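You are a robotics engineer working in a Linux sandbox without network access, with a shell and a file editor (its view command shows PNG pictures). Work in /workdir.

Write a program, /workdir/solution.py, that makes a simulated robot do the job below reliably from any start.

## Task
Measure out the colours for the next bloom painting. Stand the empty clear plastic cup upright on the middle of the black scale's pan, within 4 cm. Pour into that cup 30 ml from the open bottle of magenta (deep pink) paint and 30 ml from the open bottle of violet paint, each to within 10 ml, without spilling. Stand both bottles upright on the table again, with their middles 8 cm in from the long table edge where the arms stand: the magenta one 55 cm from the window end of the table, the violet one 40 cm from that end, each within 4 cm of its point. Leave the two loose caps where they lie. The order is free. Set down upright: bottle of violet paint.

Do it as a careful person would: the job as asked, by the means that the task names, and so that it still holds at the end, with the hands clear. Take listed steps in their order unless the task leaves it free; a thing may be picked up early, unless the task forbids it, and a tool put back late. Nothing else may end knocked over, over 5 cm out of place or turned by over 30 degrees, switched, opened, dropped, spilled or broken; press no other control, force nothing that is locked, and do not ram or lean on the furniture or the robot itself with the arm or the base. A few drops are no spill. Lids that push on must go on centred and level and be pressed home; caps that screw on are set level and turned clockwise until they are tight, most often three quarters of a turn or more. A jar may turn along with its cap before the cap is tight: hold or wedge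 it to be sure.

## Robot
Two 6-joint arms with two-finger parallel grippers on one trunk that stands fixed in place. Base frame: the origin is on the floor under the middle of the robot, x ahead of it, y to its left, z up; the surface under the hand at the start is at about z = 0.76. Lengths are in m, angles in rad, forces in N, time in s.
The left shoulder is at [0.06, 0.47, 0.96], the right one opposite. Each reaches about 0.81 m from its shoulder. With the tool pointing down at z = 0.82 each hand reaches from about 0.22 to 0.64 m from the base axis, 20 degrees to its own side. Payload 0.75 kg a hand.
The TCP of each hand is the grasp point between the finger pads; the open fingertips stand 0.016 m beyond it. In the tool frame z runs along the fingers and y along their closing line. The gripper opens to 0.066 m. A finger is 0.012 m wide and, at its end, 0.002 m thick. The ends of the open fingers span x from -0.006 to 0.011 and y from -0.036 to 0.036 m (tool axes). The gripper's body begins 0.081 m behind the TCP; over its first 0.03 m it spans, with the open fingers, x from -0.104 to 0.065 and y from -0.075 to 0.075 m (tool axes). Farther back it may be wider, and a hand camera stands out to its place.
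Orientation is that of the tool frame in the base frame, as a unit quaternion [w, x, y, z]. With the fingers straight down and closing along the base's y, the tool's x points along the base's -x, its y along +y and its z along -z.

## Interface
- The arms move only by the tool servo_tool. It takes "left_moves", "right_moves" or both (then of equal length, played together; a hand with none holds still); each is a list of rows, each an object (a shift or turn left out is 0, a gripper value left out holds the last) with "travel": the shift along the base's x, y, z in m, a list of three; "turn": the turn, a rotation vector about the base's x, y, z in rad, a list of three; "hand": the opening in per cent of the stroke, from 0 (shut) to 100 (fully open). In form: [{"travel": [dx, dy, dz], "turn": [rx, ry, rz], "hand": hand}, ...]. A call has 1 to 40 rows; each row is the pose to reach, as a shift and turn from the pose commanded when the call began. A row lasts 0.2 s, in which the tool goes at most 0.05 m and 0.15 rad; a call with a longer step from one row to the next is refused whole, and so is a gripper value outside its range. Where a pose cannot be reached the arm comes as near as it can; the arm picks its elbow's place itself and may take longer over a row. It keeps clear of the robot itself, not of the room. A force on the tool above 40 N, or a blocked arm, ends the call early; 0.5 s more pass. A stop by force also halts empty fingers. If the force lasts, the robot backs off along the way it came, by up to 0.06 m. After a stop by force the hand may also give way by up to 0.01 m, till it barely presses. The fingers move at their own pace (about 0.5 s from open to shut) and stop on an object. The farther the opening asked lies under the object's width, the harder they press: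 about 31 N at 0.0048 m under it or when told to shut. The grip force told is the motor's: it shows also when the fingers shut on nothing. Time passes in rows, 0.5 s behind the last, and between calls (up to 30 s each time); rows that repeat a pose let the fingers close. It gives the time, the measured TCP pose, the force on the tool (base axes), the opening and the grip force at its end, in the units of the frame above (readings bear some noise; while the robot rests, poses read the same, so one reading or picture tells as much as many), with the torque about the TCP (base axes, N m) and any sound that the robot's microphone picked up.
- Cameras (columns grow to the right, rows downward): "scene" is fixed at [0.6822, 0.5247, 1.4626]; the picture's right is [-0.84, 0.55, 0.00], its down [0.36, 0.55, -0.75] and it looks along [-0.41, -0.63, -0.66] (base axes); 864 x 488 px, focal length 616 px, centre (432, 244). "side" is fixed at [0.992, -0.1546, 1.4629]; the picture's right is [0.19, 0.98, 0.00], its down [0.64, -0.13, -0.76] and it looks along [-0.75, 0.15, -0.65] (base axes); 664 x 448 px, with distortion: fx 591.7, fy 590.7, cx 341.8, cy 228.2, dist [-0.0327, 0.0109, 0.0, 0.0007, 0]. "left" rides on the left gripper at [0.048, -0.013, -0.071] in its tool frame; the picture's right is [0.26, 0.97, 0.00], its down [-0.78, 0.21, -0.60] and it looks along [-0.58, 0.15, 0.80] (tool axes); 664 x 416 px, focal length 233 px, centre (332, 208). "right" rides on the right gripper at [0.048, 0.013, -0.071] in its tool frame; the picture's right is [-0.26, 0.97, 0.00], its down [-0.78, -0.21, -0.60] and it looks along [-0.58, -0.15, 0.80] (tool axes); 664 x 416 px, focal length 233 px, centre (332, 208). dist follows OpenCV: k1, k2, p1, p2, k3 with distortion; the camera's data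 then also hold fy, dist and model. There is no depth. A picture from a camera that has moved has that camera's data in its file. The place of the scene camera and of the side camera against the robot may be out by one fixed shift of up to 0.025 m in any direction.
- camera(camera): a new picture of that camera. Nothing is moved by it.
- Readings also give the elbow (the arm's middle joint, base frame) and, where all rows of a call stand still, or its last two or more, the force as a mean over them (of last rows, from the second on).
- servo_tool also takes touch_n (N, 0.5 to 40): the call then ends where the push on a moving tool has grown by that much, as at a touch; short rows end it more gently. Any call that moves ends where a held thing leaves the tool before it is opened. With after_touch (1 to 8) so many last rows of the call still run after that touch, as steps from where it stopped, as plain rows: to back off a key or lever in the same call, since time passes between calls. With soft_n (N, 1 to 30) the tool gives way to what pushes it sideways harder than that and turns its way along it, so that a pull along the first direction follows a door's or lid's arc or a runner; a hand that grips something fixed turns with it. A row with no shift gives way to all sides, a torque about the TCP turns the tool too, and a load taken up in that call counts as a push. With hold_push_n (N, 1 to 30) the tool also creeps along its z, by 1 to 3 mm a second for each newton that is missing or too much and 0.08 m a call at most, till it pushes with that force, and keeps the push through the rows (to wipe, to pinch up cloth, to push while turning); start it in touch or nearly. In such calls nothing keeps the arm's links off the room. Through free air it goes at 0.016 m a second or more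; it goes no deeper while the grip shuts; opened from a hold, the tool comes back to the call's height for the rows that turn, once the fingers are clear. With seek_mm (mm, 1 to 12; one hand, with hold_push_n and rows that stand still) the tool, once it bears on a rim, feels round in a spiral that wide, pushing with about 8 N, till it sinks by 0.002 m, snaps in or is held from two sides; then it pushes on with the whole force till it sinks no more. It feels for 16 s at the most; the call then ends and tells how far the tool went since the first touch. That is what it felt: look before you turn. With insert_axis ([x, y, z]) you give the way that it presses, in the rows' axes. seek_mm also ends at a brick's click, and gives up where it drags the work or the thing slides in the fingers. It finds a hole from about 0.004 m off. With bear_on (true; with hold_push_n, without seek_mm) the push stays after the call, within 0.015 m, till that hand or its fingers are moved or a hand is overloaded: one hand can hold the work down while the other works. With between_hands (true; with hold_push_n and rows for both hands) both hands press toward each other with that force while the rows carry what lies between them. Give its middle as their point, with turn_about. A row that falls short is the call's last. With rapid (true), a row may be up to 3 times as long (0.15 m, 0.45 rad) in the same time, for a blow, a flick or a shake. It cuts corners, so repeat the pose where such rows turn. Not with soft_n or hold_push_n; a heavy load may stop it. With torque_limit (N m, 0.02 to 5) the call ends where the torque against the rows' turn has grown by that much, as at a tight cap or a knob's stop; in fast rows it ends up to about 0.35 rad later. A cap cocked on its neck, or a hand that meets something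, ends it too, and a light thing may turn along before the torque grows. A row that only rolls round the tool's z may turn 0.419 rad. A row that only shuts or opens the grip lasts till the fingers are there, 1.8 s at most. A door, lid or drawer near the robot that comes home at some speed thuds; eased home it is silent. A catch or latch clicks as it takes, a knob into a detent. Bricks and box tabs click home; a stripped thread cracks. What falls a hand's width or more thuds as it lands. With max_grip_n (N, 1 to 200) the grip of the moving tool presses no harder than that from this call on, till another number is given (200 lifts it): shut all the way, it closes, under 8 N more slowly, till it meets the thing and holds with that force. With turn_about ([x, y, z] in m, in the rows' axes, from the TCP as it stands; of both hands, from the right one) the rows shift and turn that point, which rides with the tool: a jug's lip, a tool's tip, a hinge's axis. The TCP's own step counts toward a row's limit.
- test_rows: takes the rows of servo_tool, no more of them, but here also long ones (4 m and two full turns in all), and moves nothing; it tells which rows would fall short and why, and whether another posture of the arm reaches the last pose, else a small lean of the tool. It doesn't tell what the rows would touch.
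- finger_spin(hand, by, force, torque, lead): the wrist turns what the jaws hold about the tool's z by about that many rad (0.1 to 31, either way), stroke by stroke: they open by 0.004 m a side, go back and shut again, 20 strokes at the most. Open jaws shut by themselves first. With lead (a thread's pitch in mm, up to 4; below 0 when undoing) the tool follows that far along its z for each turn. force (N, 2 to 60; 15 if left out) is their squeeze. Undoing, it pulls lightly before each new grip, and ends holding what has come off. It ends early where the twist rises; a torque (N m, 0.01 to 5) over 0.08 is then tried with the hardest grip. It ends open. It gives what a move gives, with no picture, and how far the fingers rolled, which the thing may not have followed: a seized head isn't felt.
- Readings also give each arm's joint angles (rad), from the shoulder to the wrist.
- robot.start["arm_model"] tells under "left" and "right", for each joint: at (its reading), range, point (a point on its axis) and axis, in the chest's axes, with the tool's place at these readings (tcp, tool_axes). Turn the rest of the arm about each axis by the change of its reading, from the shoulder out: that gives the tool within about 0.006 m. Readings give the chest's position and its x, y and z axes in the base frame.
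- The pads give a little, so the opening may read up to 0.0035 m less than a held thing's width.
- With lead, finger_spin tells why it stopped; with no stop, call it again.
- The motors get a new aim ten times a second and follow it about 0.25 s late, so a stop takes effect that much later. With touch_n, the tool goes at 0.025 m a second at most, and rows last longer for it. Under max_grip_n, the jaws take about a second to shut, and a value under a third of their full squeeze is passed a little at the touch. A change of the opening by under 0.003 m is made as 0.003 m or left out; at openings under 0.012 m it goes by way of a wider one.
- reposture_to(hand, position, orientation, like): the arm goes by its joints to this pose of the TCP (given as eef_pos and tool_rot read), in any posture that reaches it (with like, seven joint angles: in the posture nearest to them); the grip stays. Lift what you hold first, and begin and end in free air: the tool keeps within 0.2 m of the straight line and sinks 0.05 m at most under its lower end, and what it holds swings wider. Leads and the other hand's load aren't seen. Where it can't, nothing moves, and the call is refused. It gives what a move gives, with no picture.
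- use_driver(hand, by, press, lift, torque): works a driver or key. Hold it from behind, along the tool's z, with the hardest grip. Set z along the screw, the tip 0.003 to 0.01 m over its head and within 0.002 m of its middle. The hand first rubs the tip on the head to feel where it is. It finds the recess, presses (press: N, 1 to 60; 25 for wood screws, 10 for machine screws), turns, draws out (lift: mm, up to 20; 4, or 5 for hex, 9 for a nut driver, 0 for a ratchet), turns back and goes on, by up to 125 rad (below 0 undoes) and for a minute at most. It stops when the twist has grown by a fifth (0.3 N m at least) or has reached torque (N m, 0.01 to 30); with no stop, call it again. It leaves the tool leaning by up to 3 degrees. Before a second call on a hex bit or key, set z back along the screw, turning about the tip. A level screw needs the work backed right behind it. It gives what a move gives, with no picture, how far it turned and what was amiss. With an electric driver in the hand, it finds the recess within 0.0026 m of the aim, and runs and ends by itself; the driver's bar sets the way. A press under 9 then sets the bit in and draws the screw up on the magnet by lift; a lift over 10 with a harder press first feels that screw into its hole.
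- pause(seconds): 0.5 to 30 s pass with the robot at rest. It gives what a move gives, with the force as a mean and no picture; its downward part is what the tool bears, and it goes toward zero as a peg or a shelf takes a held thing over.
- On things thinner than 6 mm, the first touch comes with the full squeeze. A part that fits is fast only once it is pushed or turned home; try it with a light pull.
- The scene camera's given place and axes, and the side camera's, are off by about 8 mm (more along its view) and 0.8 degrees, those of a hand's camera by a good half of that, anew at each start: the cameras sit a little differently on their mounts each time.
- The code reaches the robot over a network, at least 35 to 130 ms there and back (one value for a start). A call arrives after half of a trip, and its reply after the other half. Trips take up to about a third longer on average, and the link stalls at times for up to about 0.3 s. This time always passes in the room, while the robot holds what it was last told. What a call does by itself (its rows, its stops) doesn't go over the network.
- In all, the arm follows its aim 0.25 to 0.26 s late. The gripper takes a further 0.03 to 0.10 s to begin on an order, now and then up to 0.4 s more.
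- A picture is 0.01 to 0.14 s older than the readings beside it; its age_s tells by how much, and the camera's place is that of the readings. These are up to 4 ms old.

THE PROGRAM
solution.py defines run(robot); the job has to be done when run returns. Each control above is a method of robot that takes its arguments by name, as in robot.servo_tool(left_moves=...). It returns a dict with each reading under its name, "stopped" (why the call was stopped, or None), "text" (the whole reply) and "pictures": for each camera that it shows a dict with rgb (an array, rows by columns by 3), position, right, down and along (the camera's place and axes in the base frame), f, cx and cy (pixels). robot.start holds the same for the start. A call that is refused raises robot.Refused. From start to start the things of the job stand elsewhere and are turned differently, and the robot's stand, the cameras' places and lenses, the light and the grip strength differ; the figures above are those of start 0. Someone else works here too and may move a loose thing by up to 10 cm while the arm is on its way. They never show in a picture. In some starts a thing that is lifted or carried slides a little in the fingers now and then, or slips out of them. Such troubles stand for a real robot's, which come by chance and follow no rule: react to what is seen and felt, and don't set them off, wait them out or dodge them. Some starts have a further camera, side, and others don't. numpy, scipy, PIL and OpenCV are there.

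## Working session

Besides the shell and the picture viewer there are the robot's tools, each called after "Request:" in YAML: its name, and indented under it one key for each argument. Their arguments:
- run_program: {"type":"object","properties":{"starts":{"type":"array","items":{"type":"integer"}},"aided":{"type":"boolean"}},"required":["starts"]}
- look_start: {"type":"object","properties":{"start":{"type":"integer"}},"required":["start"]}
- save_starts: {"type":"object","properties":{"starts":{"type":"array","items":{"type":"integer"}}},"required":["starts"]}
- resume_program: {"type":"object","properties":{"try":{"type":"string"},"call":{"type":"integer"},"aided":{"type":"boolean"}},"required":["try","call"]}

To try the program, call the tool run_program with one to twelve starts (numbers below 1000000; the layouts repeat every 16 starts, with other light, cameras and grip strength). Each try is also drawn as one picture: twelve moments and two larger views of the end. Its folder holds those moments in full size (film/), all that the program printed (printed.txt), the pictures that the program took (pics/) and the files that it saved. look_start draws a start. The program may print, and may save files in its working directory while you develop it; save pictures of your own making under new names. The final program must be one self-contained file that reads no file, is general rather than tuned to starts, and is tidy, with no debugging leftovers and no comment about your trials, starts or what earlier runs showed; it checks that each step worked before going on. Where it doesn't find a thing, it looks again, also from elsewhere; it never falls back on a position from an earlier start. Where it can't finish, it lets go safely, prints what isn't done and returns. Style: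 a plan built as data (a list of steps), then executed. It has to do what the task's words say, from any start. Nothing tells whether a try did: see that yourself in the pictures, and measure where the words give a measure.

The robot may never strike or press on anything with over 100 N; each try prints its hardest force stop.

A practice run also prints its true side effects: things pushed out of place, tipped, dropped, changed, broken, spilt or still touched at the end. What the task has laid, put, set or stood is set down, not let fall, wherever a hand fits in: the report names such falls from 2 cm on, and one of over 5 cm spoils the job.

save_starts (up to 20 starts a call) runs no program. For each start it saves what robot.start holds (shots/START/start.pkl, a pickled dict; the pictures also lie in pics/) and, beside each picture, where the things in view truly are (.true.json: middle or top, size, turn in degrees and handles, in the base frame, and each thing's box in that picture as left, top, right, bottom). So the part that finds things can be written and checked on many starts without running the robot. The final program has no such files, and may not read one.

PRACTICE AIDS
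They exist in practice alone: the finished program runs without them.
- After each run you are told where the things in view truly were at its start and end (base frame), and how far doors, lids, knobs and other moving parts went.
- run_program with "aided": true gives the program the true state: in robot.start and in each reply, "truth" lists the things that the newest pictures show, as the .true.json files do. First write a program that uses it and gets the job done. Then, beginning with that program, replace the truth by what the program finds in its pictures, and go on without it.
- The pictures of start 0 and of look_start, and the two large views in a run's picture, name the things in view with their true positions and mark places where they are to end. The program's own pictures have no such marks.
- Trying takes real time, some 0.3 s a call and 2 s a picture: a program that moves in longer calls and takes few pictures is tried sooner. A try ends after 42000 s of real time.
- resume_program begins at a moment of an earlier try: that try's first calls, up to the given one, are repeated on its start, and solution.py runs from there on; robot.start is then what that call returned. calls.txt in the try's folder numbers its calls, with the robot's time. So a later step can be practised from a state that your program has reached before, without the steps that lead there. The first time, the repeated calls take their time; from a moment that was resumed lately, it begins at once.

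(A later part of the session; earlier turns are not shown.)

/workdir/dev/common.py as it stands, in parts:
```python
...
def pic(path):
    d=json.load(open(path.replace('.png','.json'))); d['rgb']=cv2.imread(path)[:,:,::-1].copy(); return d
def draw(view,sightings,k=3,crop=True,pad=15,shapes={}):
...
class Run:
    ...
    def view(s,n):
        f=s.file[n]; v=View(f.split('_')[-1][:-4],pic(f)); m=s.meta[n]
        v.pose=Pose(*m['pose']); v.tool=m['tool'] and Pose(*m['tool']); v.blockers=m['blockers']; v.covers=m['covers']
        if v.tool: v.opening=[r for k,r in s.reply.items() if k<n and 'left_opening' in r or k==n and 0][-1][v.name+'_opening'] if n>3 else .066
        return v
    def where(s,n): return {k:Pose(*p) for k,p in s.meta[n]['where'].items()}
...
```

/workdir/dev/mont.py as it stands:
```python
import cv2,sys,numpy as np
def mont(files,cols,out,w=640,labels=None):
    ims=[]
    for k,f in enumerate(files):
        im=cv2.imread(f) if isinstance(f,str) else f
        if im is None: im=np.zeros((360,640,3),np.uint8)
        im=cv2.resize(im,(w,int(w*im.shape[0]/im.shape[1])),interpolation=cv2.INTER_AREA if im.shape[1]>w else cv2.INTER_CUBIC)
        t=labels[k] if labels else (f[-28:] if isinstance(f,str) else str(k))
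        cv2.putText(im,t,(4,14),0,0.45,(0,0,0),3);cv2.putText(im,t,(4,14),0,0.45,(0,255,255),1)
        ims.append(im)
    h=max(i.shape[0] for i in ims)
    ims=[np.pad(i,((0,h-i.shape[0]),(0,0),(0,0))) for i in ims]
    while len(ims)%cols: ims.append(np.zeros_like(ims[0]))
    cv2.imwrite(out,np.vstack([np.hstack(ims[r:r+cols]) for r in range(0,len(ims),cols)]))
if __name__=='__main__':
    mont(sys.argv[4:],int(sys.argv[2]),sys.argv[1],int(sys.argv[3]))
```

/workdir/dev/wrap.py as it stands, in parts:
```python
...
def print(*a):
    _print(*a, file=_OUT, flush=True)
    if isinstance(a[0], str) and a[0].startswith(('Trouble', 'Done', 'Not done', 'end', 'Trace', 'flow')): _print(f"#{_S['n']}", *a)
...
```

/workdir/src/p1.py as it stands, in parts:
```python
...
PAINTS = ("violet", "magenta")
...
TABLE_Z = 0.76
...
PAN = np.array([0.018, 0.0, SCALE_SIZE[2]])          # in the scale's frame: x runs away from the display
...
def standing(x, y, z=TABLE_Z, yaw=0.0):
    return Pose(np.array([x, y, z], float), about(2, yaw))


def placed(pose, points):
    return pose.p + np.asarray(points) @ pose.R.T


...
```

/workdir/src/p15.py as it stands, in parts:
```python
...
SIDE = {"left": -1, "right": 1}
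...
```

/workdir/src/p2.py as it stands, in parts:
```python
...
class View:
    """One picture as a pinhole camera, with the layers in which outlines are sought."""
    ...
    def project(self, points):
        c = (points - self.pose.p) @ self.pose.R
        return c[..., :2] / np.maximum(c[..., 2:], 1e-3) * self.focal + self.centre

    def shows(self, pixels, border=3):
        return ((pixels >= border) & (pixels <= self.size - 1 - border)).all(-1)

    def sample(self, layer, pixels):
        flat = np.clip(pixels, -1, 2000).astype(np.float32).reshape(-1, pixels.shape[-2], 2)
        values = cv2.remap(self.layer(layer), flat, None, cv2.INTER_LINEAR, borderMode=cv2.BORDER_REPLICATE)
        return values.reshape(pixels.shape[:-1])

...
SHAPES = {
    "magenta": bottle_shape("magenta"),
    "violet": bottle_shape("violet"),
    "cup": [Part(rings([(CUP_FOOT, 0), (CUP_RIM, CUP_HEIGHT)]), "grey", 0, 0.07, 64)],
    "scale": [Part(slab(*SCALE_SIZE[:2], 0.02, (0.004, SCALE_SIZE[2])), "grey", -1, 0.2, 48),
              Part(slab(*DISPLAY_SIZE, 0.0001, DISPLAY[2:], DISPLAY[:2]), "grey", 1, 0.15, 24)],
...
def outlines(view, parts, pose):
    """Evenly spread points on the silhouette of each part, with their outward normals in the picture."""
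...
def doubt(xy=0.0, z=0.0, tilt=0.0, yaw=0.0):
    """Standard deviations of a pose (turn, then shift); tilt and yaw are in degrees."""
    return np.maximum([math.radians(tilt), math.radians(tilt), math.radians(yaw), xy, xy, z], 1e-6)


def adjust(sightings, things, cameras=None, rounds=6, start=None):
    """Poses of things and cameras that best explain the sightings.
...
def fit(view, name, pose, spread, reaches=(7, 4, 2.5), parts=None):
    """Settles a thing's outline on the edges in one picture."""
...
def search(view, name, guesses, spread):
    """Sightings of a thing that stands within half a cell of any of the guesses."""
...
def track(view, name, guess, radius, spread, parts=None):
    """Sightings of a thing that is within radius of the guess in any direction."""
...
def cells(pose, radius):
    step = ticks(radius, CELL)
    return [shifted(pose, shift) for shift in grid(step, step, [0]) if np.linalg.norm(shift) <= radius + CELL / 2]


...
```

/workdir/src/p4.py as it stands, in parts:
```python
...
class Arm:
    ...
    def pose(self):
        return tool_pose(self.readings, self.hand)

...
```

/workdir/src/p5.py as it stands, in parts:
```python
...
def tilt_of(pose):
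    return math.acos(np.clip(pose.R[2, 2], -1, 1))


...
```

View /workdir/runs/038_start526/film.png

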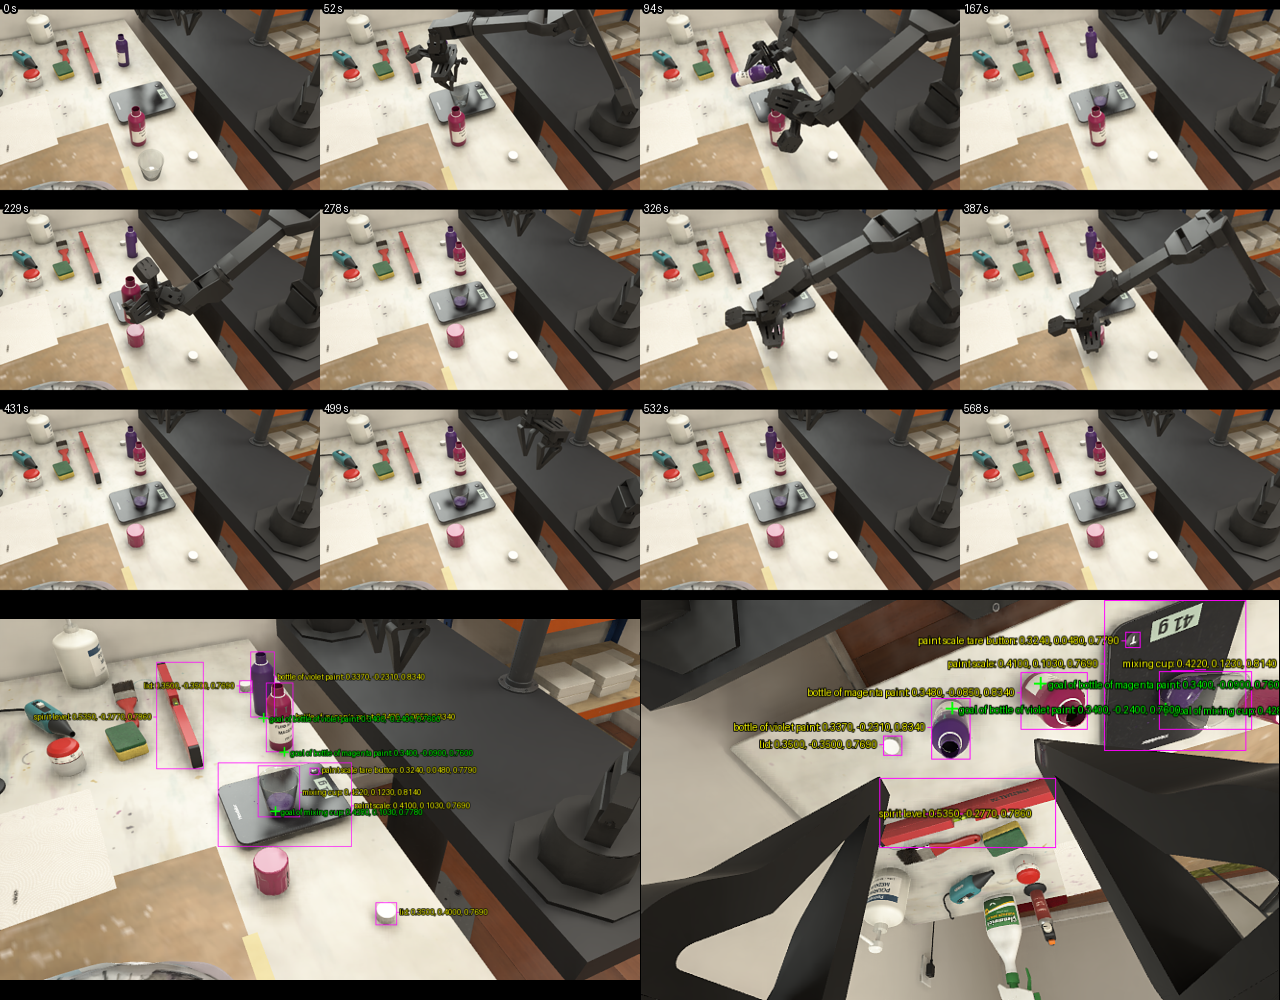

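```bash
cd /workdir
grep -v camera runs/038_start526/calls.txt | sed -n '95,260p' | tr '\n' ';' | cut -c1-6000; ls runs/038_start526/pics/*.png | sed 's/.*\///' | awk -F_ '$1>225' | tr '\n' ' '
```

```text
259 210.7 s servo_tool;260 212.2 s reposture_to;261 214.5 s servo_tool;263 216.4 s servo_tool;265 218.3 s servo_tool;267 220.4 s servo_tool;269 222.1 s servo_tool;271 224.8 s servo_tool;276 227.5 s pause;277 229.2 s servo_tool;282 232.2 s servo_tool;286 237.6 s servo_tool;291 240.7 s servo_tool;296 243.7 s servo_tool;301 245.9 s pause;302 247.1 s pause;303 248.7 s servo_tool;308 251.4 s servo_tool;309 253.4 s servo_tool;314 256.4 s servo_tool;319 258.9 s servo_tool;320 259.8 s servo_tool;321 260.6 s servo_tool;322 261.4 s servo_tool;323 262.3 s servo_tool;324 263.1 s servo_tool;325 264.1 s servo_tool;326 265.6 s servo_tool;327 268.0 s servo_tool;328 269.2 s pause;329 271.4 s servo_tool;330 273.0 s reposture_to;331 276.6 s servo_tool;340 281.9 s servo_tool;342 283.9 s servo_tool;344 286.1 s servo_tool;346 287.9 s servo_tool;348 289.7 s servo_tool;350 291.8 s servo_tool;351 293.3 s servo_tool;352 294.4 s pause;353 295.7 s servo_tool;354 297.8 s servo_tool;355 300.6 s servo_tool;356 301.6 s reposture_to;357 304.2 s servo_tool;358 305.4 s pause;359 307.5 s servo_tool;368 312.2 s servo_tool;370 314.4 s servo_tool;372 316.3 s servo_tool;374 318.2 s servo_tool;376 320.3 s servo_tool;377 321.8 s servo_tool;378 322.9 s pause;379 324.2 s servo_tool;380 326.2 s servo_tool;381 329.1 s servo_tool;382 330.0 s reposture_to;383 332.9 s servo_tool;384 334.0 s pause;385 336.3 s servo_tool;394 341.3 s servo_tool;396 343.6 s servo_tool;398 345.9 s servo_tool;400 347.9 s servo_tool;402 351.9 s servo_tool;403 353.0 s pause;404 354.5 s servo_tool;405 356.6 s servo_tool;406 359.4 s servo_tool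;407 362.3 s servo_tool;408 363.5 s pause;409 365.3 s servo_tool;418 370.8 s servo_tool;420 372.8 s servo_tool;422 374.8 s servo_tool;424 376.6 s servo_tool;426 378.5 s servo_tool;428 380.7 s servo_tool;430 384.4 s servo_tool;431 385.6 s pause;432 387.0 s servo_tool;433 389.0 s servo_tool;434 391.9 s servo_tool;435 394.6 s servo_tool;436 395.7 s pause;437 397.8 s servo_tool;446 402.7 s servo_tool;448 404.7 s servo_tool;450 406.7 s servo_tool;452 408.6 s servo_tool;454 410.5 s servo_tool;456 412.5 s servo_tool;457 413.9 s servo_tool;458 415.4 s servo_tool;460 416.5 s servo_tool;461 417.6 s pause;462 418.9 s servo_tool;463 420.9 s servo_tool;464 423.8 s servo_tool;465 424.7 s reposture_to;466 427.4 s servo_tool;467 428.5 s pause;468 431.0 s servo_tool;477 436.0 s servo_tool;479 438.2 s servo_tool;481 440.1 s servo_tool;483 441.9 s servo_tool;485 443.8 s servo_tool;487 445.6 s servo_tool;488 447.8 s servo_tool;489 449.5 s servo_tool;491 451.3 s servo_tool;492 453.4 s servo_tool;493 454.6 s pause;494 455.8 s servo_tool;495 457.9 s servo_tool;496 460.8 s servo_tool;497 461.7 s reposture_to;498 464.5 s servo_tool;499 465.7 s pause;500 467.6 s servo_tool;509 472.8 s servo_tool;511 475.0 s servo_tool;513 477.0 s servo_tool;515 478.9 s servo_tool;517 480.9 s servo_tool;519 485.0 s servo_tool;520 486.2 s pause;521 487.6 s servo_tool;522 489.7 s servo_tool;523 492.5 s servo_tool;524 495.2 s servo_tool;525 496.3 s pause;526 498.4 s servo_tool;535 503.6 s servo_tool;537 505.6 s servo_tool;539 507.7 s servo_tool;541 509.5 s servo_tool;543 511.4 s servo_tool;545 513.4 s servo_tool;547 517.7 s servo_tool;548 518.8 s pause;549 520.3 s servo_tool;550 522.4 s servo_tool;551 525.2 s servo_tool;552 527.9 s servo_tool;553 529.1 s pause;554 531.5 s servo_tool;563 536.8 s servo_tool;565 538.7 s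 servo_tool;567 540.8 s servo_tool;569 542.8 s servo_tool;571 544.6 s servo_tool;573 546.8 s servo_tool;574 548.2 s servo_tool;575 549.6 s servo_tool;577 554.1 s servo_tool;578 555.3 s pause;579 556.7 s servo_tool;580 558.8 s servo_tool;581 561.6 s servo_tool;582 564.5 s servo_tool;583 565.7 s pause;584 567.5 s servo_tool;
226_left.png 236_scene.png 237_side.png 238_left.png 239_right.png 250_left.png 252_left.png 254_left.png 256_left.png 259_left.png 273_scene.png 274_side.png 275_left.png 276_right.png 277_scene.png 278_side.png 279_left.png 280_right.png 284_left.png 286_left.png 289_left.png 291_left.png 293_left.png 295_left.png 296_scene.png 297_side.png 298_right.png 301_left.png 302_scene.png 303_side.png 304_right.png 306_scene.png 307_side.png 308_right.png 310_left.png 311_scene.png 312_side.png 313_right.png 315_left.png 316_scene.png 317_side.png 318_right.png 320_left.png 321_scene.png 322_side.png 323_right.png 327_left.png 328_scene.png 329_side.png 330_right.png 333_left.png 334_scene.png 335_side.png 336_right.png 338_left.png 339_scene.png 340_side.png 341_right.png 356_scene.png 357_side.png 358_left.png 359_right.png 360_scene.png 361_side.png 362_left.png 363_right.png 365_left.png 367_left.png 369_left.png 371_left.png 373_left.png 385_scene.png 386_side.png 387_left.png 388_right.png 389_scene.png 390_side.png 391_left.png 392_right.png 394_left.png 396_left.png 398_left.png 400_left.png 412_scene.png 413_side.png 414_left.png 415_right.png 416_scene.png 417_side.png 418_left.png 419_right.png 421_left.png 423_left.png 425_left.png 427_left.png 437_scene.png 438_side.png 439_left.png 440_right.png 441_scene.png 442_side.png 443_left.png 444_right.png 446_left.png 448_left.png 450_left.png 452_left.png 454_left.png 456_left.png 466_scene.png 467_side.png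 468_left.png 469_right.png 470_scene.png 471_side.png 472_left.png 473_right.png 475_left.png 477_left.png 479_left.png 481_left.png 483_left.png 487_left.png 498_scene.png 499_side.png 500_left.png 501_right.png 502_scene.png 503_side.png 504_left.png 505_right.png 507_left.png 509_left.png 511_left.png 513_left.png 515_left.png 519_left.png 531_scene.png 532_side.png 533_left.png 534_right.png 535_scene.png 536_side.png 537_left.png 538_right.png 540_left.png 542_left.png 544_left.png 546_left.png 548_left.png 558_scene.png 559_side.png 560_left.png 561_right.png 562_scene.png 563_side.png 564_left.png 565_right.png 567_left.png 569_left.png 571_left.png 573_left.png 575_left.png 577_left.png 587_scene.png 588_side.png 589_left.png 590_right.png 591_scene.png 592_side.png 593_left.png 594_right.png 596_left.png 598_left.png 600_left.png 602_left.png 604_left.png 608_left.png 
```

```bash
cd /workdir && python3 - <<'EOF'
import cv2,glob,numpy as np
D='runs/038_start526/pics/'
ns=('236','259','273','277','284','296','298','302','360')
ims=[]
for n in ns:
    f=glob.glob(D+n+'_*.png')[0]; im=cv2.resize(cv2.imread(f),(560,340)); cv2.putText(im,f.split('/')[-1],(5,20),0,.7,(0,255,255),2); ims.append(im)
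cv2.imwrite('dev/m2.png',np.vstack([np.hstack(ims[i:i+3]) for i in (0,3,6)]))
EOF
sed -n 225,300p runs/038_start526/calls.txt | tr '\n' ';'
```

```text
225 167.3 s servo_tool;226 170.6 s servo_tool;227 172.2 s servo_tool;228 173.7 s reposture_to;229 176.2 s servo_tool;230 176.3 s camera;231 178.1 s servo_tool;232 178.2 s camera;233 179.9 s servo_tool;234 180.1 s camera;235 182.0 s servo_tool;236 182.2 s camera;237 183.8 s servo_tool;238 185.3 s servo_tool;239 185.4 s camera;240 188.3 s servo_tool;241 189.4 s pause;242 191.1 s servo_tool;243 193.1 s servo_tool;244 194.6 s servo_tool;245 195.4 s reposture_to;246 197.9 s servo_tool;247 199.4 s reposture_to;248 202.3 s servo_tool;249 203.4 s pause;250 205.5 s servo_tool;251 205.7 s camera;252 205.8 s camera;253 206.0 s camera;254 206.1 s camera;255 206.9 s camera;256 207.1 s camera;257 207.2 s camera;258 207.3 s camera;259 210.7 s servo_tool;260 212.2 s reposture_to;261 214.5 s servo_tool;262 214.6 s camera;263 216.4 s servo_tool;264 216.6 s camera;265 218.3 s servo_tool;266 218.5 s camera;267 220.4 s servo_tool;268 220.6 s camera;269 222.1 s servo_tool;270 222.3 s camera;271 224.8 s servo_tool;272 224.9 s camera;273 225.2 s camera;274 225.3 s camera;275 225.5 s camera;276 227.5 s pause;277 229.2 s servo_tool;278 229.3 s camera;279 229.5 s camera;280 229.6 s camera;281 229.8 s camera;282 232.2 s servo_tool;283 232.4 s camera;284 232.5 s camera;285 232.7 s camera;286 237.6 s servo_tool;287 237.7 s camera;288 237.9 s camera;289 238.1 s camera;290 238.2 s camera;291 240.7 s servo_tool;292 240.9 s camera;293 241.1 s camera;294 241.2 s camera;295 241.4 s camera;296 243.7 s servo_tool;297 243.9 s camera;298 244.1 s camera;299 244.2 s camera;300 244.4 s camera;
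```

View /workdir/dev/m2.png

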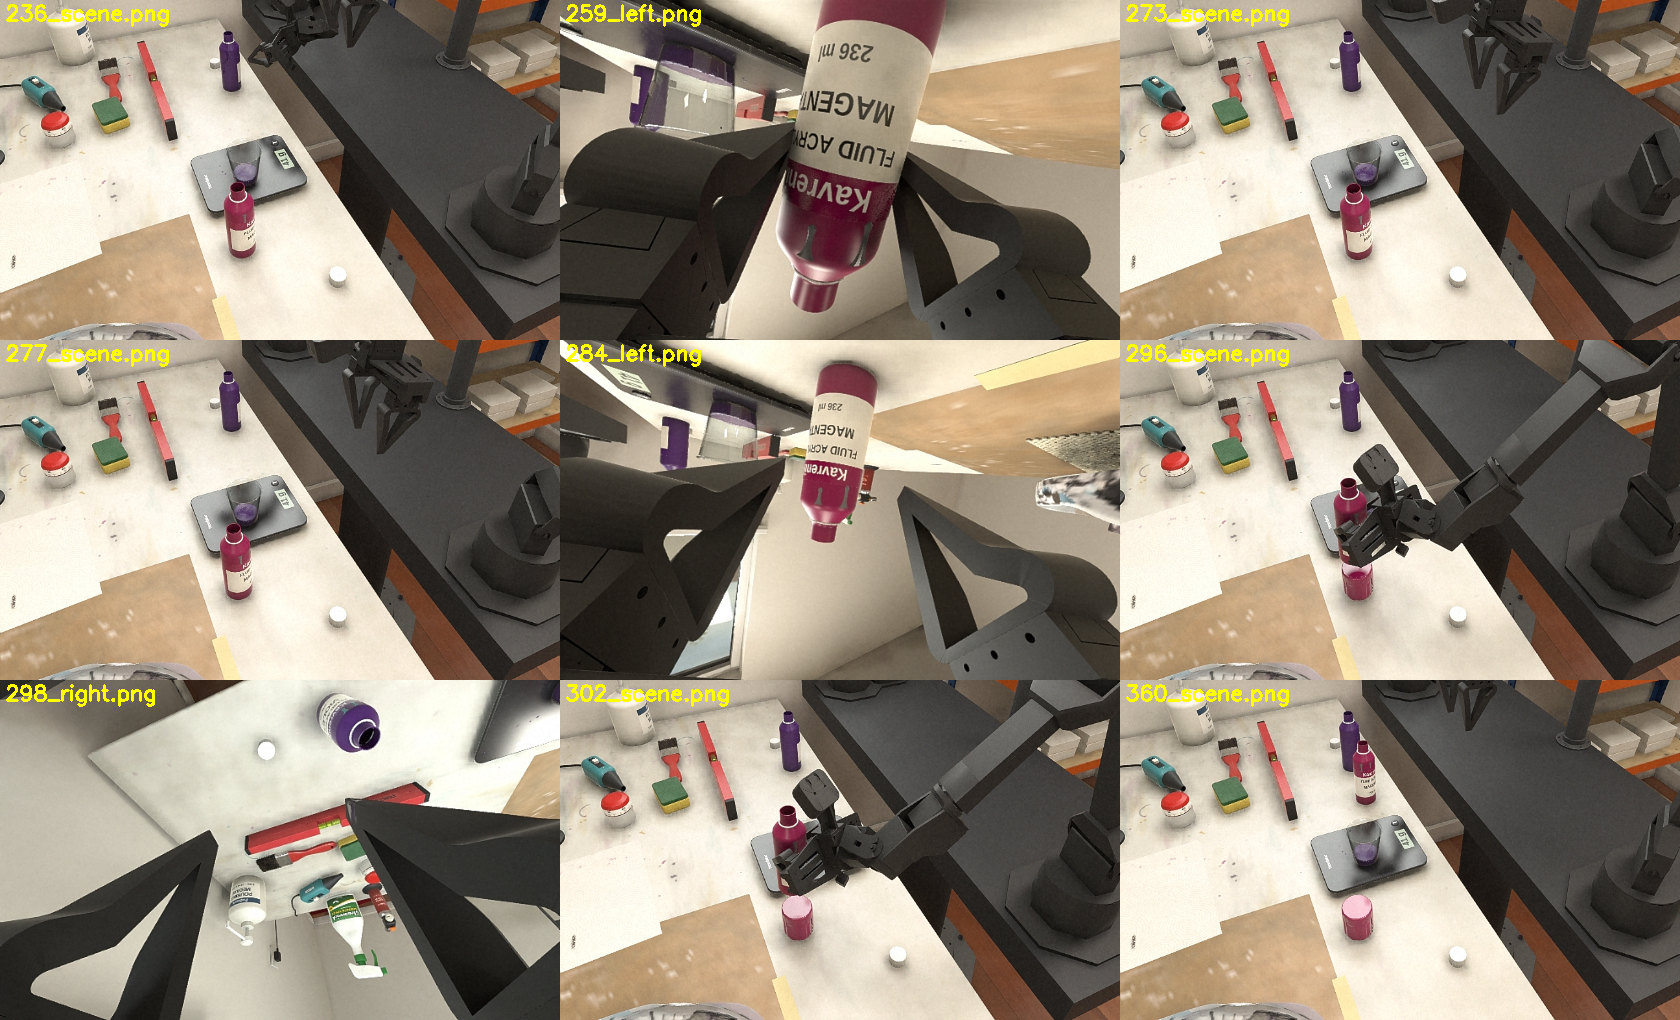

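```bash
cd /workdir && export OMP_NUM_THREADS=1 OPENBLAS_NUM_THREADS=1 && grep -l "left the tool" runs/*/printed.txt; grep -c . /dev/null; for f in $(grep -l "left the tool" runs/*/printed.txt); do echo $f; grep -h "Trouble" $f | cut -c1-110 | head -5; done; cat > dev/t41.py <<'EOF'
exec(open('/workdir/dev/common.py').read())
D='/workdir/runs/038_start526/pics/'
S=standing(0.41,0.103); C=standing(0.422,0.123,TABLE_Z+PAN[2]); P=standing(0.475,0.268); ims=[]
for n in (296,297,298,360,361,362,363,389,390,391,392,416,417,418,419):
    f=glob.glob(D+'%03d_*.png'%n)[0]; v=View(f.split('_')[-1][:-4],pic(f))
    s=track(v,'scale',S,0.045,doubt(.03,.015,3,10))
    if s and s[0].score>.4:
        Q=adjust([s[0]],{'scale':(S,doubt())},{v:(v.pose,doubt(.018,.018,2,2))}); v.pose=Q[v]
    out=[]
    for G in (C,P):
        fs=track(v,'cup',G,0.03,doubt(.03,.015,3,0))
        out.append([(round(x.score,2),((x.pose.p-G.p)*1e3).round().tolist()) for x in fs[:1]]+[round(fit(v,'cup',G,doubt(.02,0,0,0)).score,2)])
    print(n,v.name,'real',out[0],'phantom',out[1])
    if fs and n in (296,360,361,362): ims.append(cv2.resize(draw(v,fs[:1]),(380,380)))
cv2.imwrite('/workdir/dev/m1.png',np.hstack(ims))
EOF
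python3 dev/t41.py
```

```text
runs/015_start69/printed.txt
runs/025_start126/printed.txt
runs/035_start407/printed.txt
runs/038_start526/printed.txt
0
runs/015_start69/printed.txt
#68 Trouble: the right arm stopped short: stopped in row 8 (right hand): the held thing left the tool; the com
runs/025_start126/printed.txt
#208 Trouble: the left arm stopped short: stopped in row 8 (left hand): the held thing left the tool; the comm
runs/035_start407/printed.txt
Trouble: the left arm stopped short: stopped in row 8 (left hand): the held thing left the tool; the commanded
runs/038_start526/printed.txt
Trouble: the left arm stopped short: stopped in row 9 (left hand): the held thing left the tool; the commanded
Trouble: the cup is not on the middle of the pan.
Trouble: the left hand still holds the magenta.
Trouble: the left arm stopped short: stopped in row 4 (left hand): the force on the tool passed its limit at 4
Trouble: the left arm stopped short: stopped in row 4 (left hand): the force on the tool passed its limit at 4
296 scene real [(0.67, [17.0, -6.0, -14.0]), 0.31] phantom [(0.56, [0.0, -10.0, -60.0]), 0.38]
297 side real [(0.46, [4.0, 29.0, -2.0]), 0.29] phantom [(0.76, [16.0, -17.0, -36.0]), 0.55]
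298 right real [(0.14, [-13.0, -19.0, -35.0]), -0.0] phantom [(0.0, [0.0, 0.0, 0.0]), 0.0]
360 scene real [(0.77, [-1.0, -4.0, 1.0]), 0.73] phantom [(0.64, [13.0, -27.0, -47.0]), 0.42]
361 side real [(0.85, [-1.0, 3.0, 2.0]), 0.87] phantom [(0.82, [19.0, -14.0, -28.0]), 0.54]
362 left real [(0.66, [-1.0, 1.0, 2.0]), 0.56] phantom [(0.74, [23.0, 5.0, -37.0]), 0.58]
363 right real [(0.77, [-1.0, 2.0, 1.0]), 0.76] phantom [(0.76, [28.0, 32.0, -34.0]), 0.61]
389 scene real [(0.81, [-2.0, -4.0, -1.0]), 0.62] phantom [(0.62, [18.0, -9.0, -21.0]), 0.42]
390 side real [(0.91, [2.0, -14.0, -24.0]), 0.85] phantom [(0.82, [20.0, -20.0, -32.0]), 0.53]
391 left real [(0.91, [-2.0, 6.0, 5.0]), 0.83] phantom [(0.7, [13.0, 6.0, -24.0]), 0.5]
392 right real [(0.24, [-26.0, -53.0, -15.0]), 0.0] phantom [(0.0, [0.0, 0.0, 0.0]), 0.0]
416 scene real [(0.66, [-5.0, -14.0, -20.0]), 0.65] phantom [(0.61, [19.0, -6.0, -18.0]), 0.35]
417 side real [(0.88, [-1.0, 5.0, 3.0]), 0.9] phantom [(0.82, [20.0, -21.0, -33.0]), 0.55]
418 left real [(0.93, [2.0, 1.0, -6.0]), 0.89] phantom [(0.74, [20.0, 9.0, -36.0]), 0.58]
419 right real [(0.64, [-5.0, -6.0, 10.0]), 0.57] phantom [(0.54, [9.0, 6.0, -57.0]), 0.31]
```

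View /workdir/dev/m1.png

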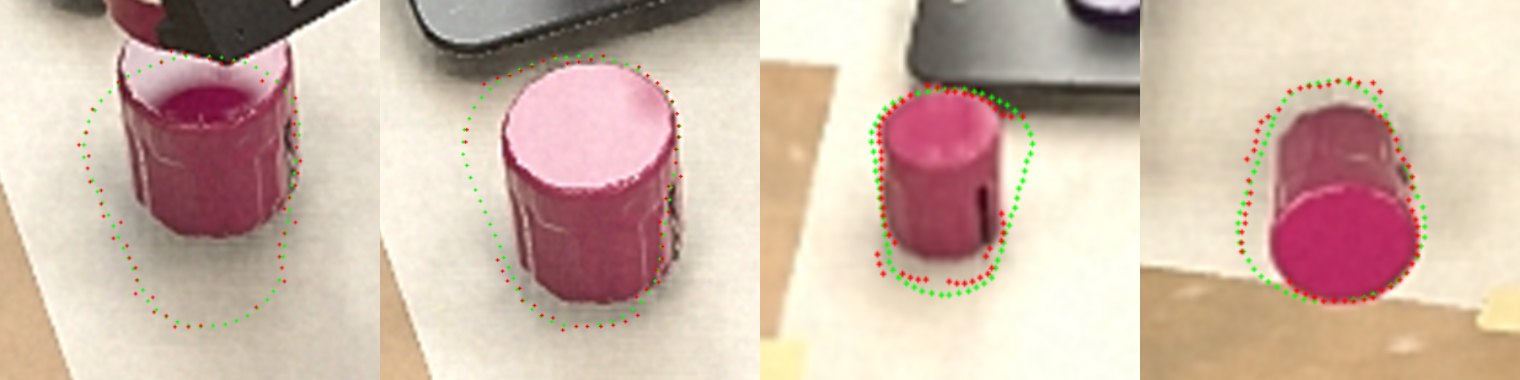

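```bash
cd /workdir && export OMP_NUM_THREADS=1 OPENBLAS_NUM_THREADS=1 && python3 - <<'EOF'
import cv2,glob,numpy as np
ims=[]
for r in ('015_start69','025_start126','035_start407'):
    fs=sorted(glob.glob(f'runs/{r}/pics/*_scene.png'),key=lambda f:int(f.split('/')[-1].split('_')[0]))
    for f in (fs[len(fs)//2],fs[3*len(fs)//4],fs[-1]):
        im=cv2.resize(cv2.imread(f),(500,290)); cv2.putText(im,r+' '+f.split('/')[-1],(5,20),0,.6,(0,255,255),2); ims.append(im)
cv2.imwrite('dev/m2.png',np.vstack([np.hstack(ims[i:i+3]) for i in (0,3,6)]))
EOF
sed -n 30,60p dev/common.py; ls runs | wc -l; ls runs/*/log.pkl | wc -l; cat dev/wrap.py | head -60; ls runs/038_start526/
```

```text
        cams=[l[0] for l in s.log if l[1]=='camera']; fs=sorted(glob.glob(s.dir+'/pics/*.png'),key=lambda f:int(os.path.basename(f).split('_')[0]))
        s.file=dict(zip(cams,fs[len(fs)-len(cams):])); s.meta={l[0]:l[3] for l in s.log if l[1]=='view'}
        s.reply={l[0]:l[4] for l in s.log if l[1] not in('view','follow','ocr')}
    def view(s,n):
        f=s.file[n]; v=View(f.split('_')[-1][:-4],pic(f)); m=s.meta[n]
        v.pose=Pose(*m['pose']); v.tool=m['tool'] and Pose(*m['tool']); v.blockers=m['blockers']; v.covers=m['covers']
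        if v.tool: v.opening=[r for k,r in s.reply.items() if k<n and 'left_opening' in r or k==n and 0][-1][v.name+'_opening'] if n>3 else .066
        return v
    def where(s,n): return {k:Pose(*p) for k,p in s.meta[n]['where'].items()}
    def held(s,n,h): a,b=s.meta[n]['held'][h]; return a,b and Pose(*b)
131
74


# ======================= DEV ONLY =======================
import pickle, time as _time, traceback
np.set_printoptions(suppress=True, linewidth=200, precision=3)
_OUT = open('dev.txt', 'w'); _print = print
def print(*a):
    _print(*a, file=_OUT, flush=True)
    if isinstance(a[0], str) and a[0].startswith(('Trouble', 'Done', 'Not done', 'end', 'Trace', 'flow')): _print(f"#{_S['n']}", *a)
_N = {'cup': 'mixing cup', 'scale': 'paint scale', 'violet': 'bottle of violet paint', 'magenta': 'bottle of magenta paint'}
_TRUTH, _LOG, _S = {}, [], {'t': 0, 'n': 0}
def _true(name):
    t = _TRUTH.get(_N.get(name))
    return None if t is None else t
def _centre(name, pose):
    return placed(pose, [0, 0, {'cup': CUP_HEIGHT, 'scale': 0.018}.get(name, BOTTLE_HEIGHT) / 2])
def _err(name, pose):
    t = _true(name)
    if t is None: return f'{name} {_centre(name, pose).round(3)} t{math.degrees(tilt_of(pose)):.0f}'
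    return f"{name} err{((_centre(name, pose) - t['centre']) * 1e3).round().astype(int)} t{math.degrees(tilt_of(pose)):.0f}/{t.get('tilt')}"
class _Robot:
    def __init__(s, r):
        s.r, s.start, s.Refused = r, r.start, r.Refused
        for t in r.start.get('truth', []): _TRUTH[t['name']] = t
    def __getattr__(s, k):
        f = getattr(s.r, k)
        def g(**a):
            _S['n'] += 1
            c0 = _time.process_time(); reply = f(**a)
            for t in reply.get('truth') or []: _TRUTH[t['name']] = t
            _S['t'] = reply.get('time_s', _S['t'])
            _LOG.append((_S['n'], k, c0, {x: y for x, y in a.items() if 'moves' not in x}, {x: y for x, y in reply.items() if x not in ('pictures', 'text')}))
            if reply.get('stopped') or 'out of reach' in reply['text']: print('   !!', _S['n'], k, reply['text'][:300])
            return reply
        return g
def _hook(cls, name, after=None, before=None):
    f = getattr(cls, name)
    def g(*a, **k):
        if before: before(*a, **k)
        r = f(*a, **k)
        if after: after(r, *a, **k)
        return r
    setattr(cls, name, g)
for _m in ('survey', 'pick', 'place', 'pour'):
    _hook(Job, _m, before=lambda j, n=None, _m=_m: print(f"#{_S['n']} t={_S['t']:.0f} {_m} {n}"))
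_hook(Eyes, 'locate', lambda r, e, names, views, *a, **k: print(f"  #{_S['n']} loc", '; '.join(_err(n, e.where[n]) for n in names if n not in r and n != 'edge'), 'UNSEEN ' + str(r) if r else ''))
_hook(Eyes, 'measure_table', lambda r, e, v: print('  corner', e.corner and (e.corner.p.round(3), round(math.degrees(math.atan2(e.corner.R[1, 0], e.corner.R[0, 0])), 1))))
_hook(Eyes, 'seen_ahead', lambda r, e, a, n, x: print(f"  #{_S['n']} ahead", a.hand, n, r and ((r.p * 1e3).round().astype(int), _err(n, chain(a.pose, r)))))
_bf = between_fingers
def between_fingers(v, n, g, play):
    sc, p = _bf(v, n, g, play); d = chain(p, inverse(g)); t = _true(n) or {}
    print(f"  #{_S['n']} fingers {n} {sc:.2f}", (d.p * 1e3).round().astype(int), round(math.degrees(turn_vector(d.R)[1])), 'open', v.opening, t.get('foot_top_z'), t.get('tilt'))
    return sc, p
_tr = Job.trickle
def _trickle(arm, sense, tilt, gauge, weights):
    t0 = _S['t']; roll = arm.roll
    def r(a): roll(a); marks.append((len(weights), round(math.degrees(tilt - ROLL_STEP * (len(marks) + 1)))))
    marks = []; arm.roll = r
    try: return _tr(arm, sense, tilt, gauge, weights)
    finally:
calls.txt
film
film.png
pics
printed.txt
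solution.py
```

View /workdir/dev/m2.png

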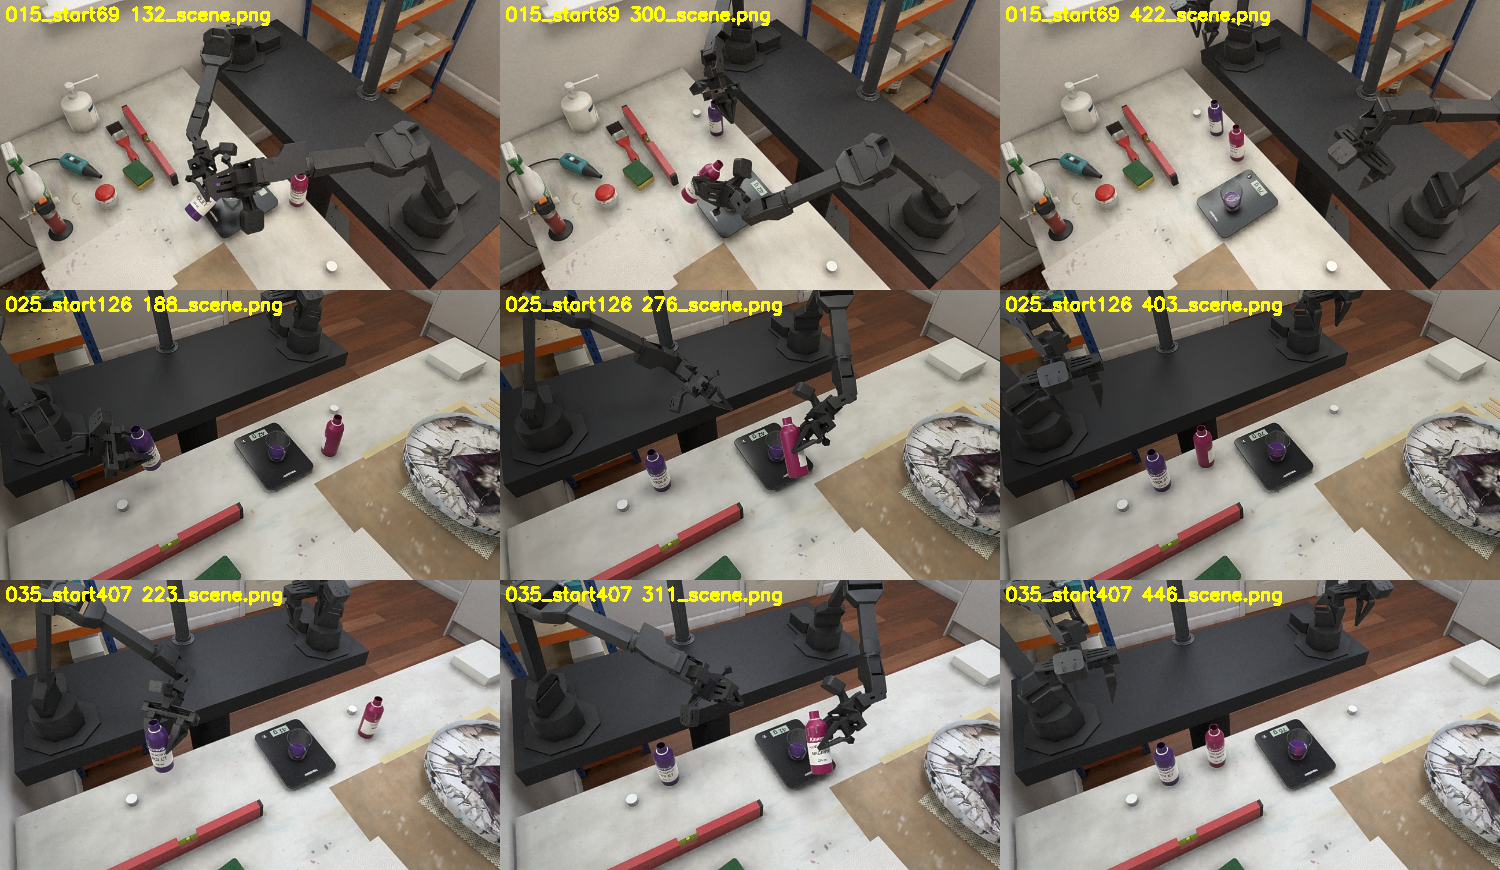

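```bash
cd /workdir && export OMP_NUM_THREADS=1 OPENBLAS_NUM_THREADS=1 && cat > dev/t42.py <<'EOF'
exec(open('/workdir/dev/common.py').read())
def coloured(s,shrink=.8,thr=.04):
    pts=np.vstack([o.points for o in outlines(s.view,SHAPES['cup'],s.pose)]); pts=pts[pts[:,2]>.04]*[shrink,shrink,.95]
    if not len(pts): return 0
    px=s.view.project(placed(s.pose,pts)); px=px[s.view.shows(px)]
    if not len(px): return 0
    return np.mean(sum(s.view.sample(p,px) for p in PAINTS)>thr)
D='/workdir/runs/038_start526/pics/'
S=standing(0.41,0.103); P=standing(0.475,0.268)
for n in (296,297,302,303,360,361,362,363,389,390,391,416,417,418,419,441,442,443,444):
    f=glob.glob(D+'%03d_*.png'%n)[0]; v=View(f.split('_')[-1][:-4],pic(f))
    s=track(v,'scale',S,0.045,doubt(.03,.015,3,10))
    if s and s[0].score>.4:
        Q=adjust([s[0]],{'scale':(S,doubt())},{v:(v.pose,doubt(.018,.018,2,2))}); v.pose=Q[v]
    fs=search(v,'cup',cells(P,.04),doubt(.03,.015,3,0)); bs=search(v,'magenta',cells(P,.04),doubt(.03,.015,3,0))
    print(n,v.name,[(round(x.score,2),round(coloured(x),2),round(coloured(x,.6),2)) for x in fs if x.score>.5],'as bottle',[round(x.score,2) for x in bs[:2]])
res=[]
for d in sorted(glob.glob('/workdir/runs/*/log.pkl'))[-30:]:
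    k=d.split('/')[-2]; R=Run(k.split('_')[0]+':'+k.split('start')[1])
    ns=[n for n in R.meta if 'cup' in R.meta[n]['where'] and not any(R.meta[n]['held'][h][0]=='cup' for h in SIDE)]
    ns=[n for n in ns if R.file[n].endswith(('scene.png','side.png')) or any(n-j in R.file and R.file[n-j].endswith('scene.png') for j in (1,2,3))]
    for n in ns[::3]:
        v=R.view(n); C=R.where(n)['cup']
        fs=[x for x in track(v,'cup',C,.03,doubt(.03,.015,3,0)) if x.score>.55 and np.linalg.norm(x.pose.p-C.p)<.03]
        if fs: res.append((k,n,v.name,fs[0].score,coloured(fs[0]),coloured(fs[0],.6),any(R.meta[n]['held'][h][0] for h in SIDE)))
c=np.array([r[4:6] for r in res]); print(len(res),np.percentile(c,[50,90,95,99,100],axis=0).T)
for r in sorted(res,key=lambda r:-r[4])[:15]: print(r)
EOF
timeout 560 python3 dev/t42.py
```

```text
296 scene [(0.54, np.float64(0.62), np.float64(0.62))] as bottle [0.3, 0.2]
297 side [(0.76, np.float64(0.69), np.float64(1.0)), (0.63, np.float64(0.61), np.float64(0.78)), (0.59, np.float64(0.61), np.float64(0.78)), (0.55, np.float64(0.61), np.float64(0.94))] as bottle [0.53, 0.52]
302 scene [(0.6, np.float64(0.58), np.float64(0.74))] as bottle [0.33, 0.29]
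303 side [(0.81, np.float64(0.69), np.float64(1.0)), (0.81, np.float64(0.69), np.float64(1.0)), (0.69, np.float64(0.67), np.float64(0.78)), (0.64, np.float64(0.67), np.float64(0.75)), (0.6, np.float64(0.29), np.float64(0.54)), (0.59, np.float64(0.31), np.float64(0.54))] as bottle [0.57, 0.56]
360 scene [(0.62, np.float64(0.61), np.float64(0.79))] as bottle [0.34, 0.32]
361 side [(0.69, np.float64(0.69), np.float64(0.86)), (0.69, np.float64(0.69), np.float64(0.86)), (0.63, np.float64(0.67), np.float64(0.78)), (0.58, np.float64(0.67), np.float64(0.78)), (0.52, np.float64(0.0), np.float64(0.0)), (0.52, np.float64(0.0), np.float64(0.0))] as bottle [0.47, 0.47]
362 left [(0.72, np.float64(0.6), np.float64(0.72)), (0.58, np.float64(0.55), np.float64(0.71)), (0.51, np.float64(0.6), np.float64(0.65))] as bottle [0.42, 0.42]
363 right [(0.61, np.float64(0.83), np.float64(0.5)), (0.59, np.float64(0.11), np.float64(0.25)), (0.55, np.float64(1.0), np.float64(0.5)), (0.54, np.float64(0.49), np.float64(0.84))] as bottle [0.31, 0.31]
389 scene [(0.65, np.float64(0.61), np.float64(0.84))] as bottle [0.31, 0.31]
390 side [(0.71, np.float64(0.75), np.float64(0.89)), (0.71, np.float64(0.75), np.float64(0.89)), (0.59, np.float64(0.67), np.float64(0.78)), (0.58, np.float64(0.67), np.float64(0.78))] as bottle [0.43, 0.43]
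391 left [(0.7, np.float64(0.52), np.float64(0.55)), (0.5, np.float64(0.38), np.float64(0.62))] as bottle [0.21, 0.2]
416 scene [(0.61, np.float64(0.57), np.float64(0.75)), (0.56, np.float64(0.19), np.float64(0.58))] as bottle [0.33, 0.32]
417 side [(0.78, np.float64(0.69), np.float64(1.0)), (0.69, np.float64(0.69), np.float64(0.81)), (0.67, np.float64(0.67), np.float64(0.78)), (0.6, np.float64(0.67), np.float64(0.78))] as bottle [0.45, 0.45]
418 left [(0.71, np.float64(0.63), np.float64(0.78)), (0.53, np.float64(0.56), np.float64(0.64))] as bottle [0.41, 0.41]
419 right [] as bottle [0.24, 0.12]
441 scene [(0.72, np.float64(0.57), np.float64(0.78)), (0.52, np.float64(0.19), np.float64(0.62))] as bottle [0.32, 0.32]
442 side [(0.81, np.float64(0.69), np.float64(1.0)), (0.77, np.float64(0.69), np.float64(1.0)), (0.58, np.float64(0.67), np.float64(0.75)), (0.58, np.float64(0.67), np.float64(0.75)), (0.52, np.float64(0.0), np.float64(0.0)), (0.52, np.float64(0.0), np.float64(0.0))] as bottle [0.45, 0.45]
443 left [(0.75, np.float64(0.65), np.float64(0.78)), (0.53, np.float64(0.62), np.float64(0.67))] as bottle [0.4, 0.4]
444 right [(0.64, np.float64(1.0), np.float64(0.67)), (0.58, np.float64(0.36), np.float64(0.87)), (0.52, np.float64(0.0), np.float64(0.0))] as bottle [0.33, 0.33]
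672 [[0.    0.393 0.538 1.    1.   ]
 [0.028 0.471 0.587 1.    1.   ]]
('019_start100', 89, 'side', 0.7008585818978244, np.float64(1.0), np.float64(1.0), True)
('019_start100', 92, 'side', 0.6565260887145996, np.float64(1.0), np.float64(1.0), True)
('019_start100', 98, 'side', 0.7017072538534801, np.float64(1.0), np.float64(1.0), True)
('019_start100', 104, 'side', 0.6030857563018799, np.float64(1.0), np.float64(1.0), True)
('021_start106', 312, 'scene', 0.612729661008145, np.float64(1.0), np.float64(1.0), True)
('021_start111', 94, 'scene', 0.626897144317627, np.float64(1.0), np.float64(0.875), True)
('021_start111', 97, 'scene', 0.5525708198547363, np.float64(1.0), np.float64(0.875), True)
('025_start123', 330, 'side', 0.6006108721097311, np.float64(1.0), np.float64(1.0), True)
('021_start106', 226, 'scene', 0.6915767137394395, np.float64(0.92), np.float64(0.96), True)
('021_start106', 230, 'scene', 0.688419296627953, np.float64(0.92), np.float64(0.92), True)
('021_start106', 296, 'scene', 0.623522026594295, np.float64(0.92), np.float64(0.84), True)
('021_start106', 329, 'scene', 0.7023966653006417, np.float64(0.92), np.float64(0.92), True)
('021_start106', 242, 'scene', 0.7150281469027202, np.float64(0.9090909090909091), np.float64(0.8636363636363636), True)
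('021_start106', 236, 'scene', 0.7142715454101562, np.float64(0.88), np.float64(0.84), True)
('021_start106', 307, 'scene', 0.7366643349329631, np.float64(0.875), np.float64(0.875), True)
```

```bash
cd /workdir && export OMP_NUM_THREADS=1 OPENBLAS_NUM_THREADS=1 && python3 - <<'EOF'
import re,glob,numpy as np
Z={'cup':[], 'bottle':[]}
for f in sorted(glob.glob('runs/0[1-9]*/dev.txt')):
    for l in open(f):
        if ' ahead ' not in l or 'None' in l.split('(')[0]: continue
        m=re.search(r"'(cup|violet|magenta) (err)?\[([^\]]*)\]",l)
        if not m: continue
        v=np.array(m.group(3).split(),float); k='cup' if m.group(1)=='cup' else 'bottle'
        dz=v[2] if m.group(2) else (v[2]-(.7955 if k=='cup' else .834))*1e3
        Z[k].append((dz,f))
for k,z in Z.items():
    a=np.array([x[0] for x in z]); print(k,len(a),np.percentile(a,[0,1,5,50,95,99,100]).round()); print(sorted(z)[:6])
EOF
cat > dev/t43.py <<'EOF'
exec(open('/workdir/dev/common.py').read())
D='/workdir/runs/038_start526/pics/'
P=standing(0.475,0.268); ims=[]
for ns in ((365,367,369,371,373),(394,396,398,400),(421,423,425,427)):
    G=P
    for n in ns:
        f=glob.glob(D+'%03d_*.png'%n)[0]; v=View('left',pic(f))
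        fs=track(v,'cup',G,0.03,doubt(.02,.02,5))
        if fs: G=fs[0].pose; print(n,round(fs[0].score,2),((G.p-P.p)*1e3).round(),round(math.degrees(tilt_of(G))))
        if fs and len(ims)<5: ims.append(cv2.resize(draw(v,fs[:1],2,False),(400,250)))
cv2.imwrite('/workdir/dev/m1.png',np.hstack(ims))
EOF
python3 dev/t43.py
```

```text
cup 161 [-17. -17. -15.  -9.   4.   9.  12.]
[(np.float64(-17.0), 'runs/015_start11/dev.txt'), (np.float64(-17.0), 'runs/015_start12/dev.txt'), (np.float64(-17.0), 'runs/024_start118/dev.txt'), (np.float64(-17.0), 'runs/024_start118/dev.txt'), (np.float64(-16.499999999999957), 'runs/021_start107/dev.txt'), (np.float64(-16.499999999999957), 'runs/023_start118/dev.txt')]
bottle 359 [-17. -13. -10.   1.  15.  19.  23.]
[(np.float64(-17.0), 'runs/025_start127/dev.txt'), (np.float64(-16.0), 'runs/015_start15/dev.txt'), (np.float64(-14.0), 'runs/025_start123/dev.txt'), (np.float64(-13.00000000000001), 'runs/021_start107/dev.txt'), (np.float64(-13.0), 'runs/012_start1/dev.txt'), (np.float64(-13.0), 'runs/015_start11/dev.txt')]
365 0.59 [ 24.   3. -33.] 5
367 0.81 [ 28. -15. -68.] 4
369 0.94 [ 27.  -4. -59.] 4
371 0.71 [ 32. -11. -52.] 3
373 0.56 [ 34. -14. -47.] 6
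394 0.56 [ 27.   4. -32.] 3
396 0.68 [ 34. -13. -59.] 0
398 0.71 [ 33.  -7. -52.] 1
400 0.69 [ 34. -11. -47.] 3
421 0.58 [ 26.   4. -34.] 2
423 0.73 [ 35. -10. -58.] 1
425 0.78 [ 31.  -5. -45.] 1
427 0.33 [ 32.  -5. -43.] 2
```

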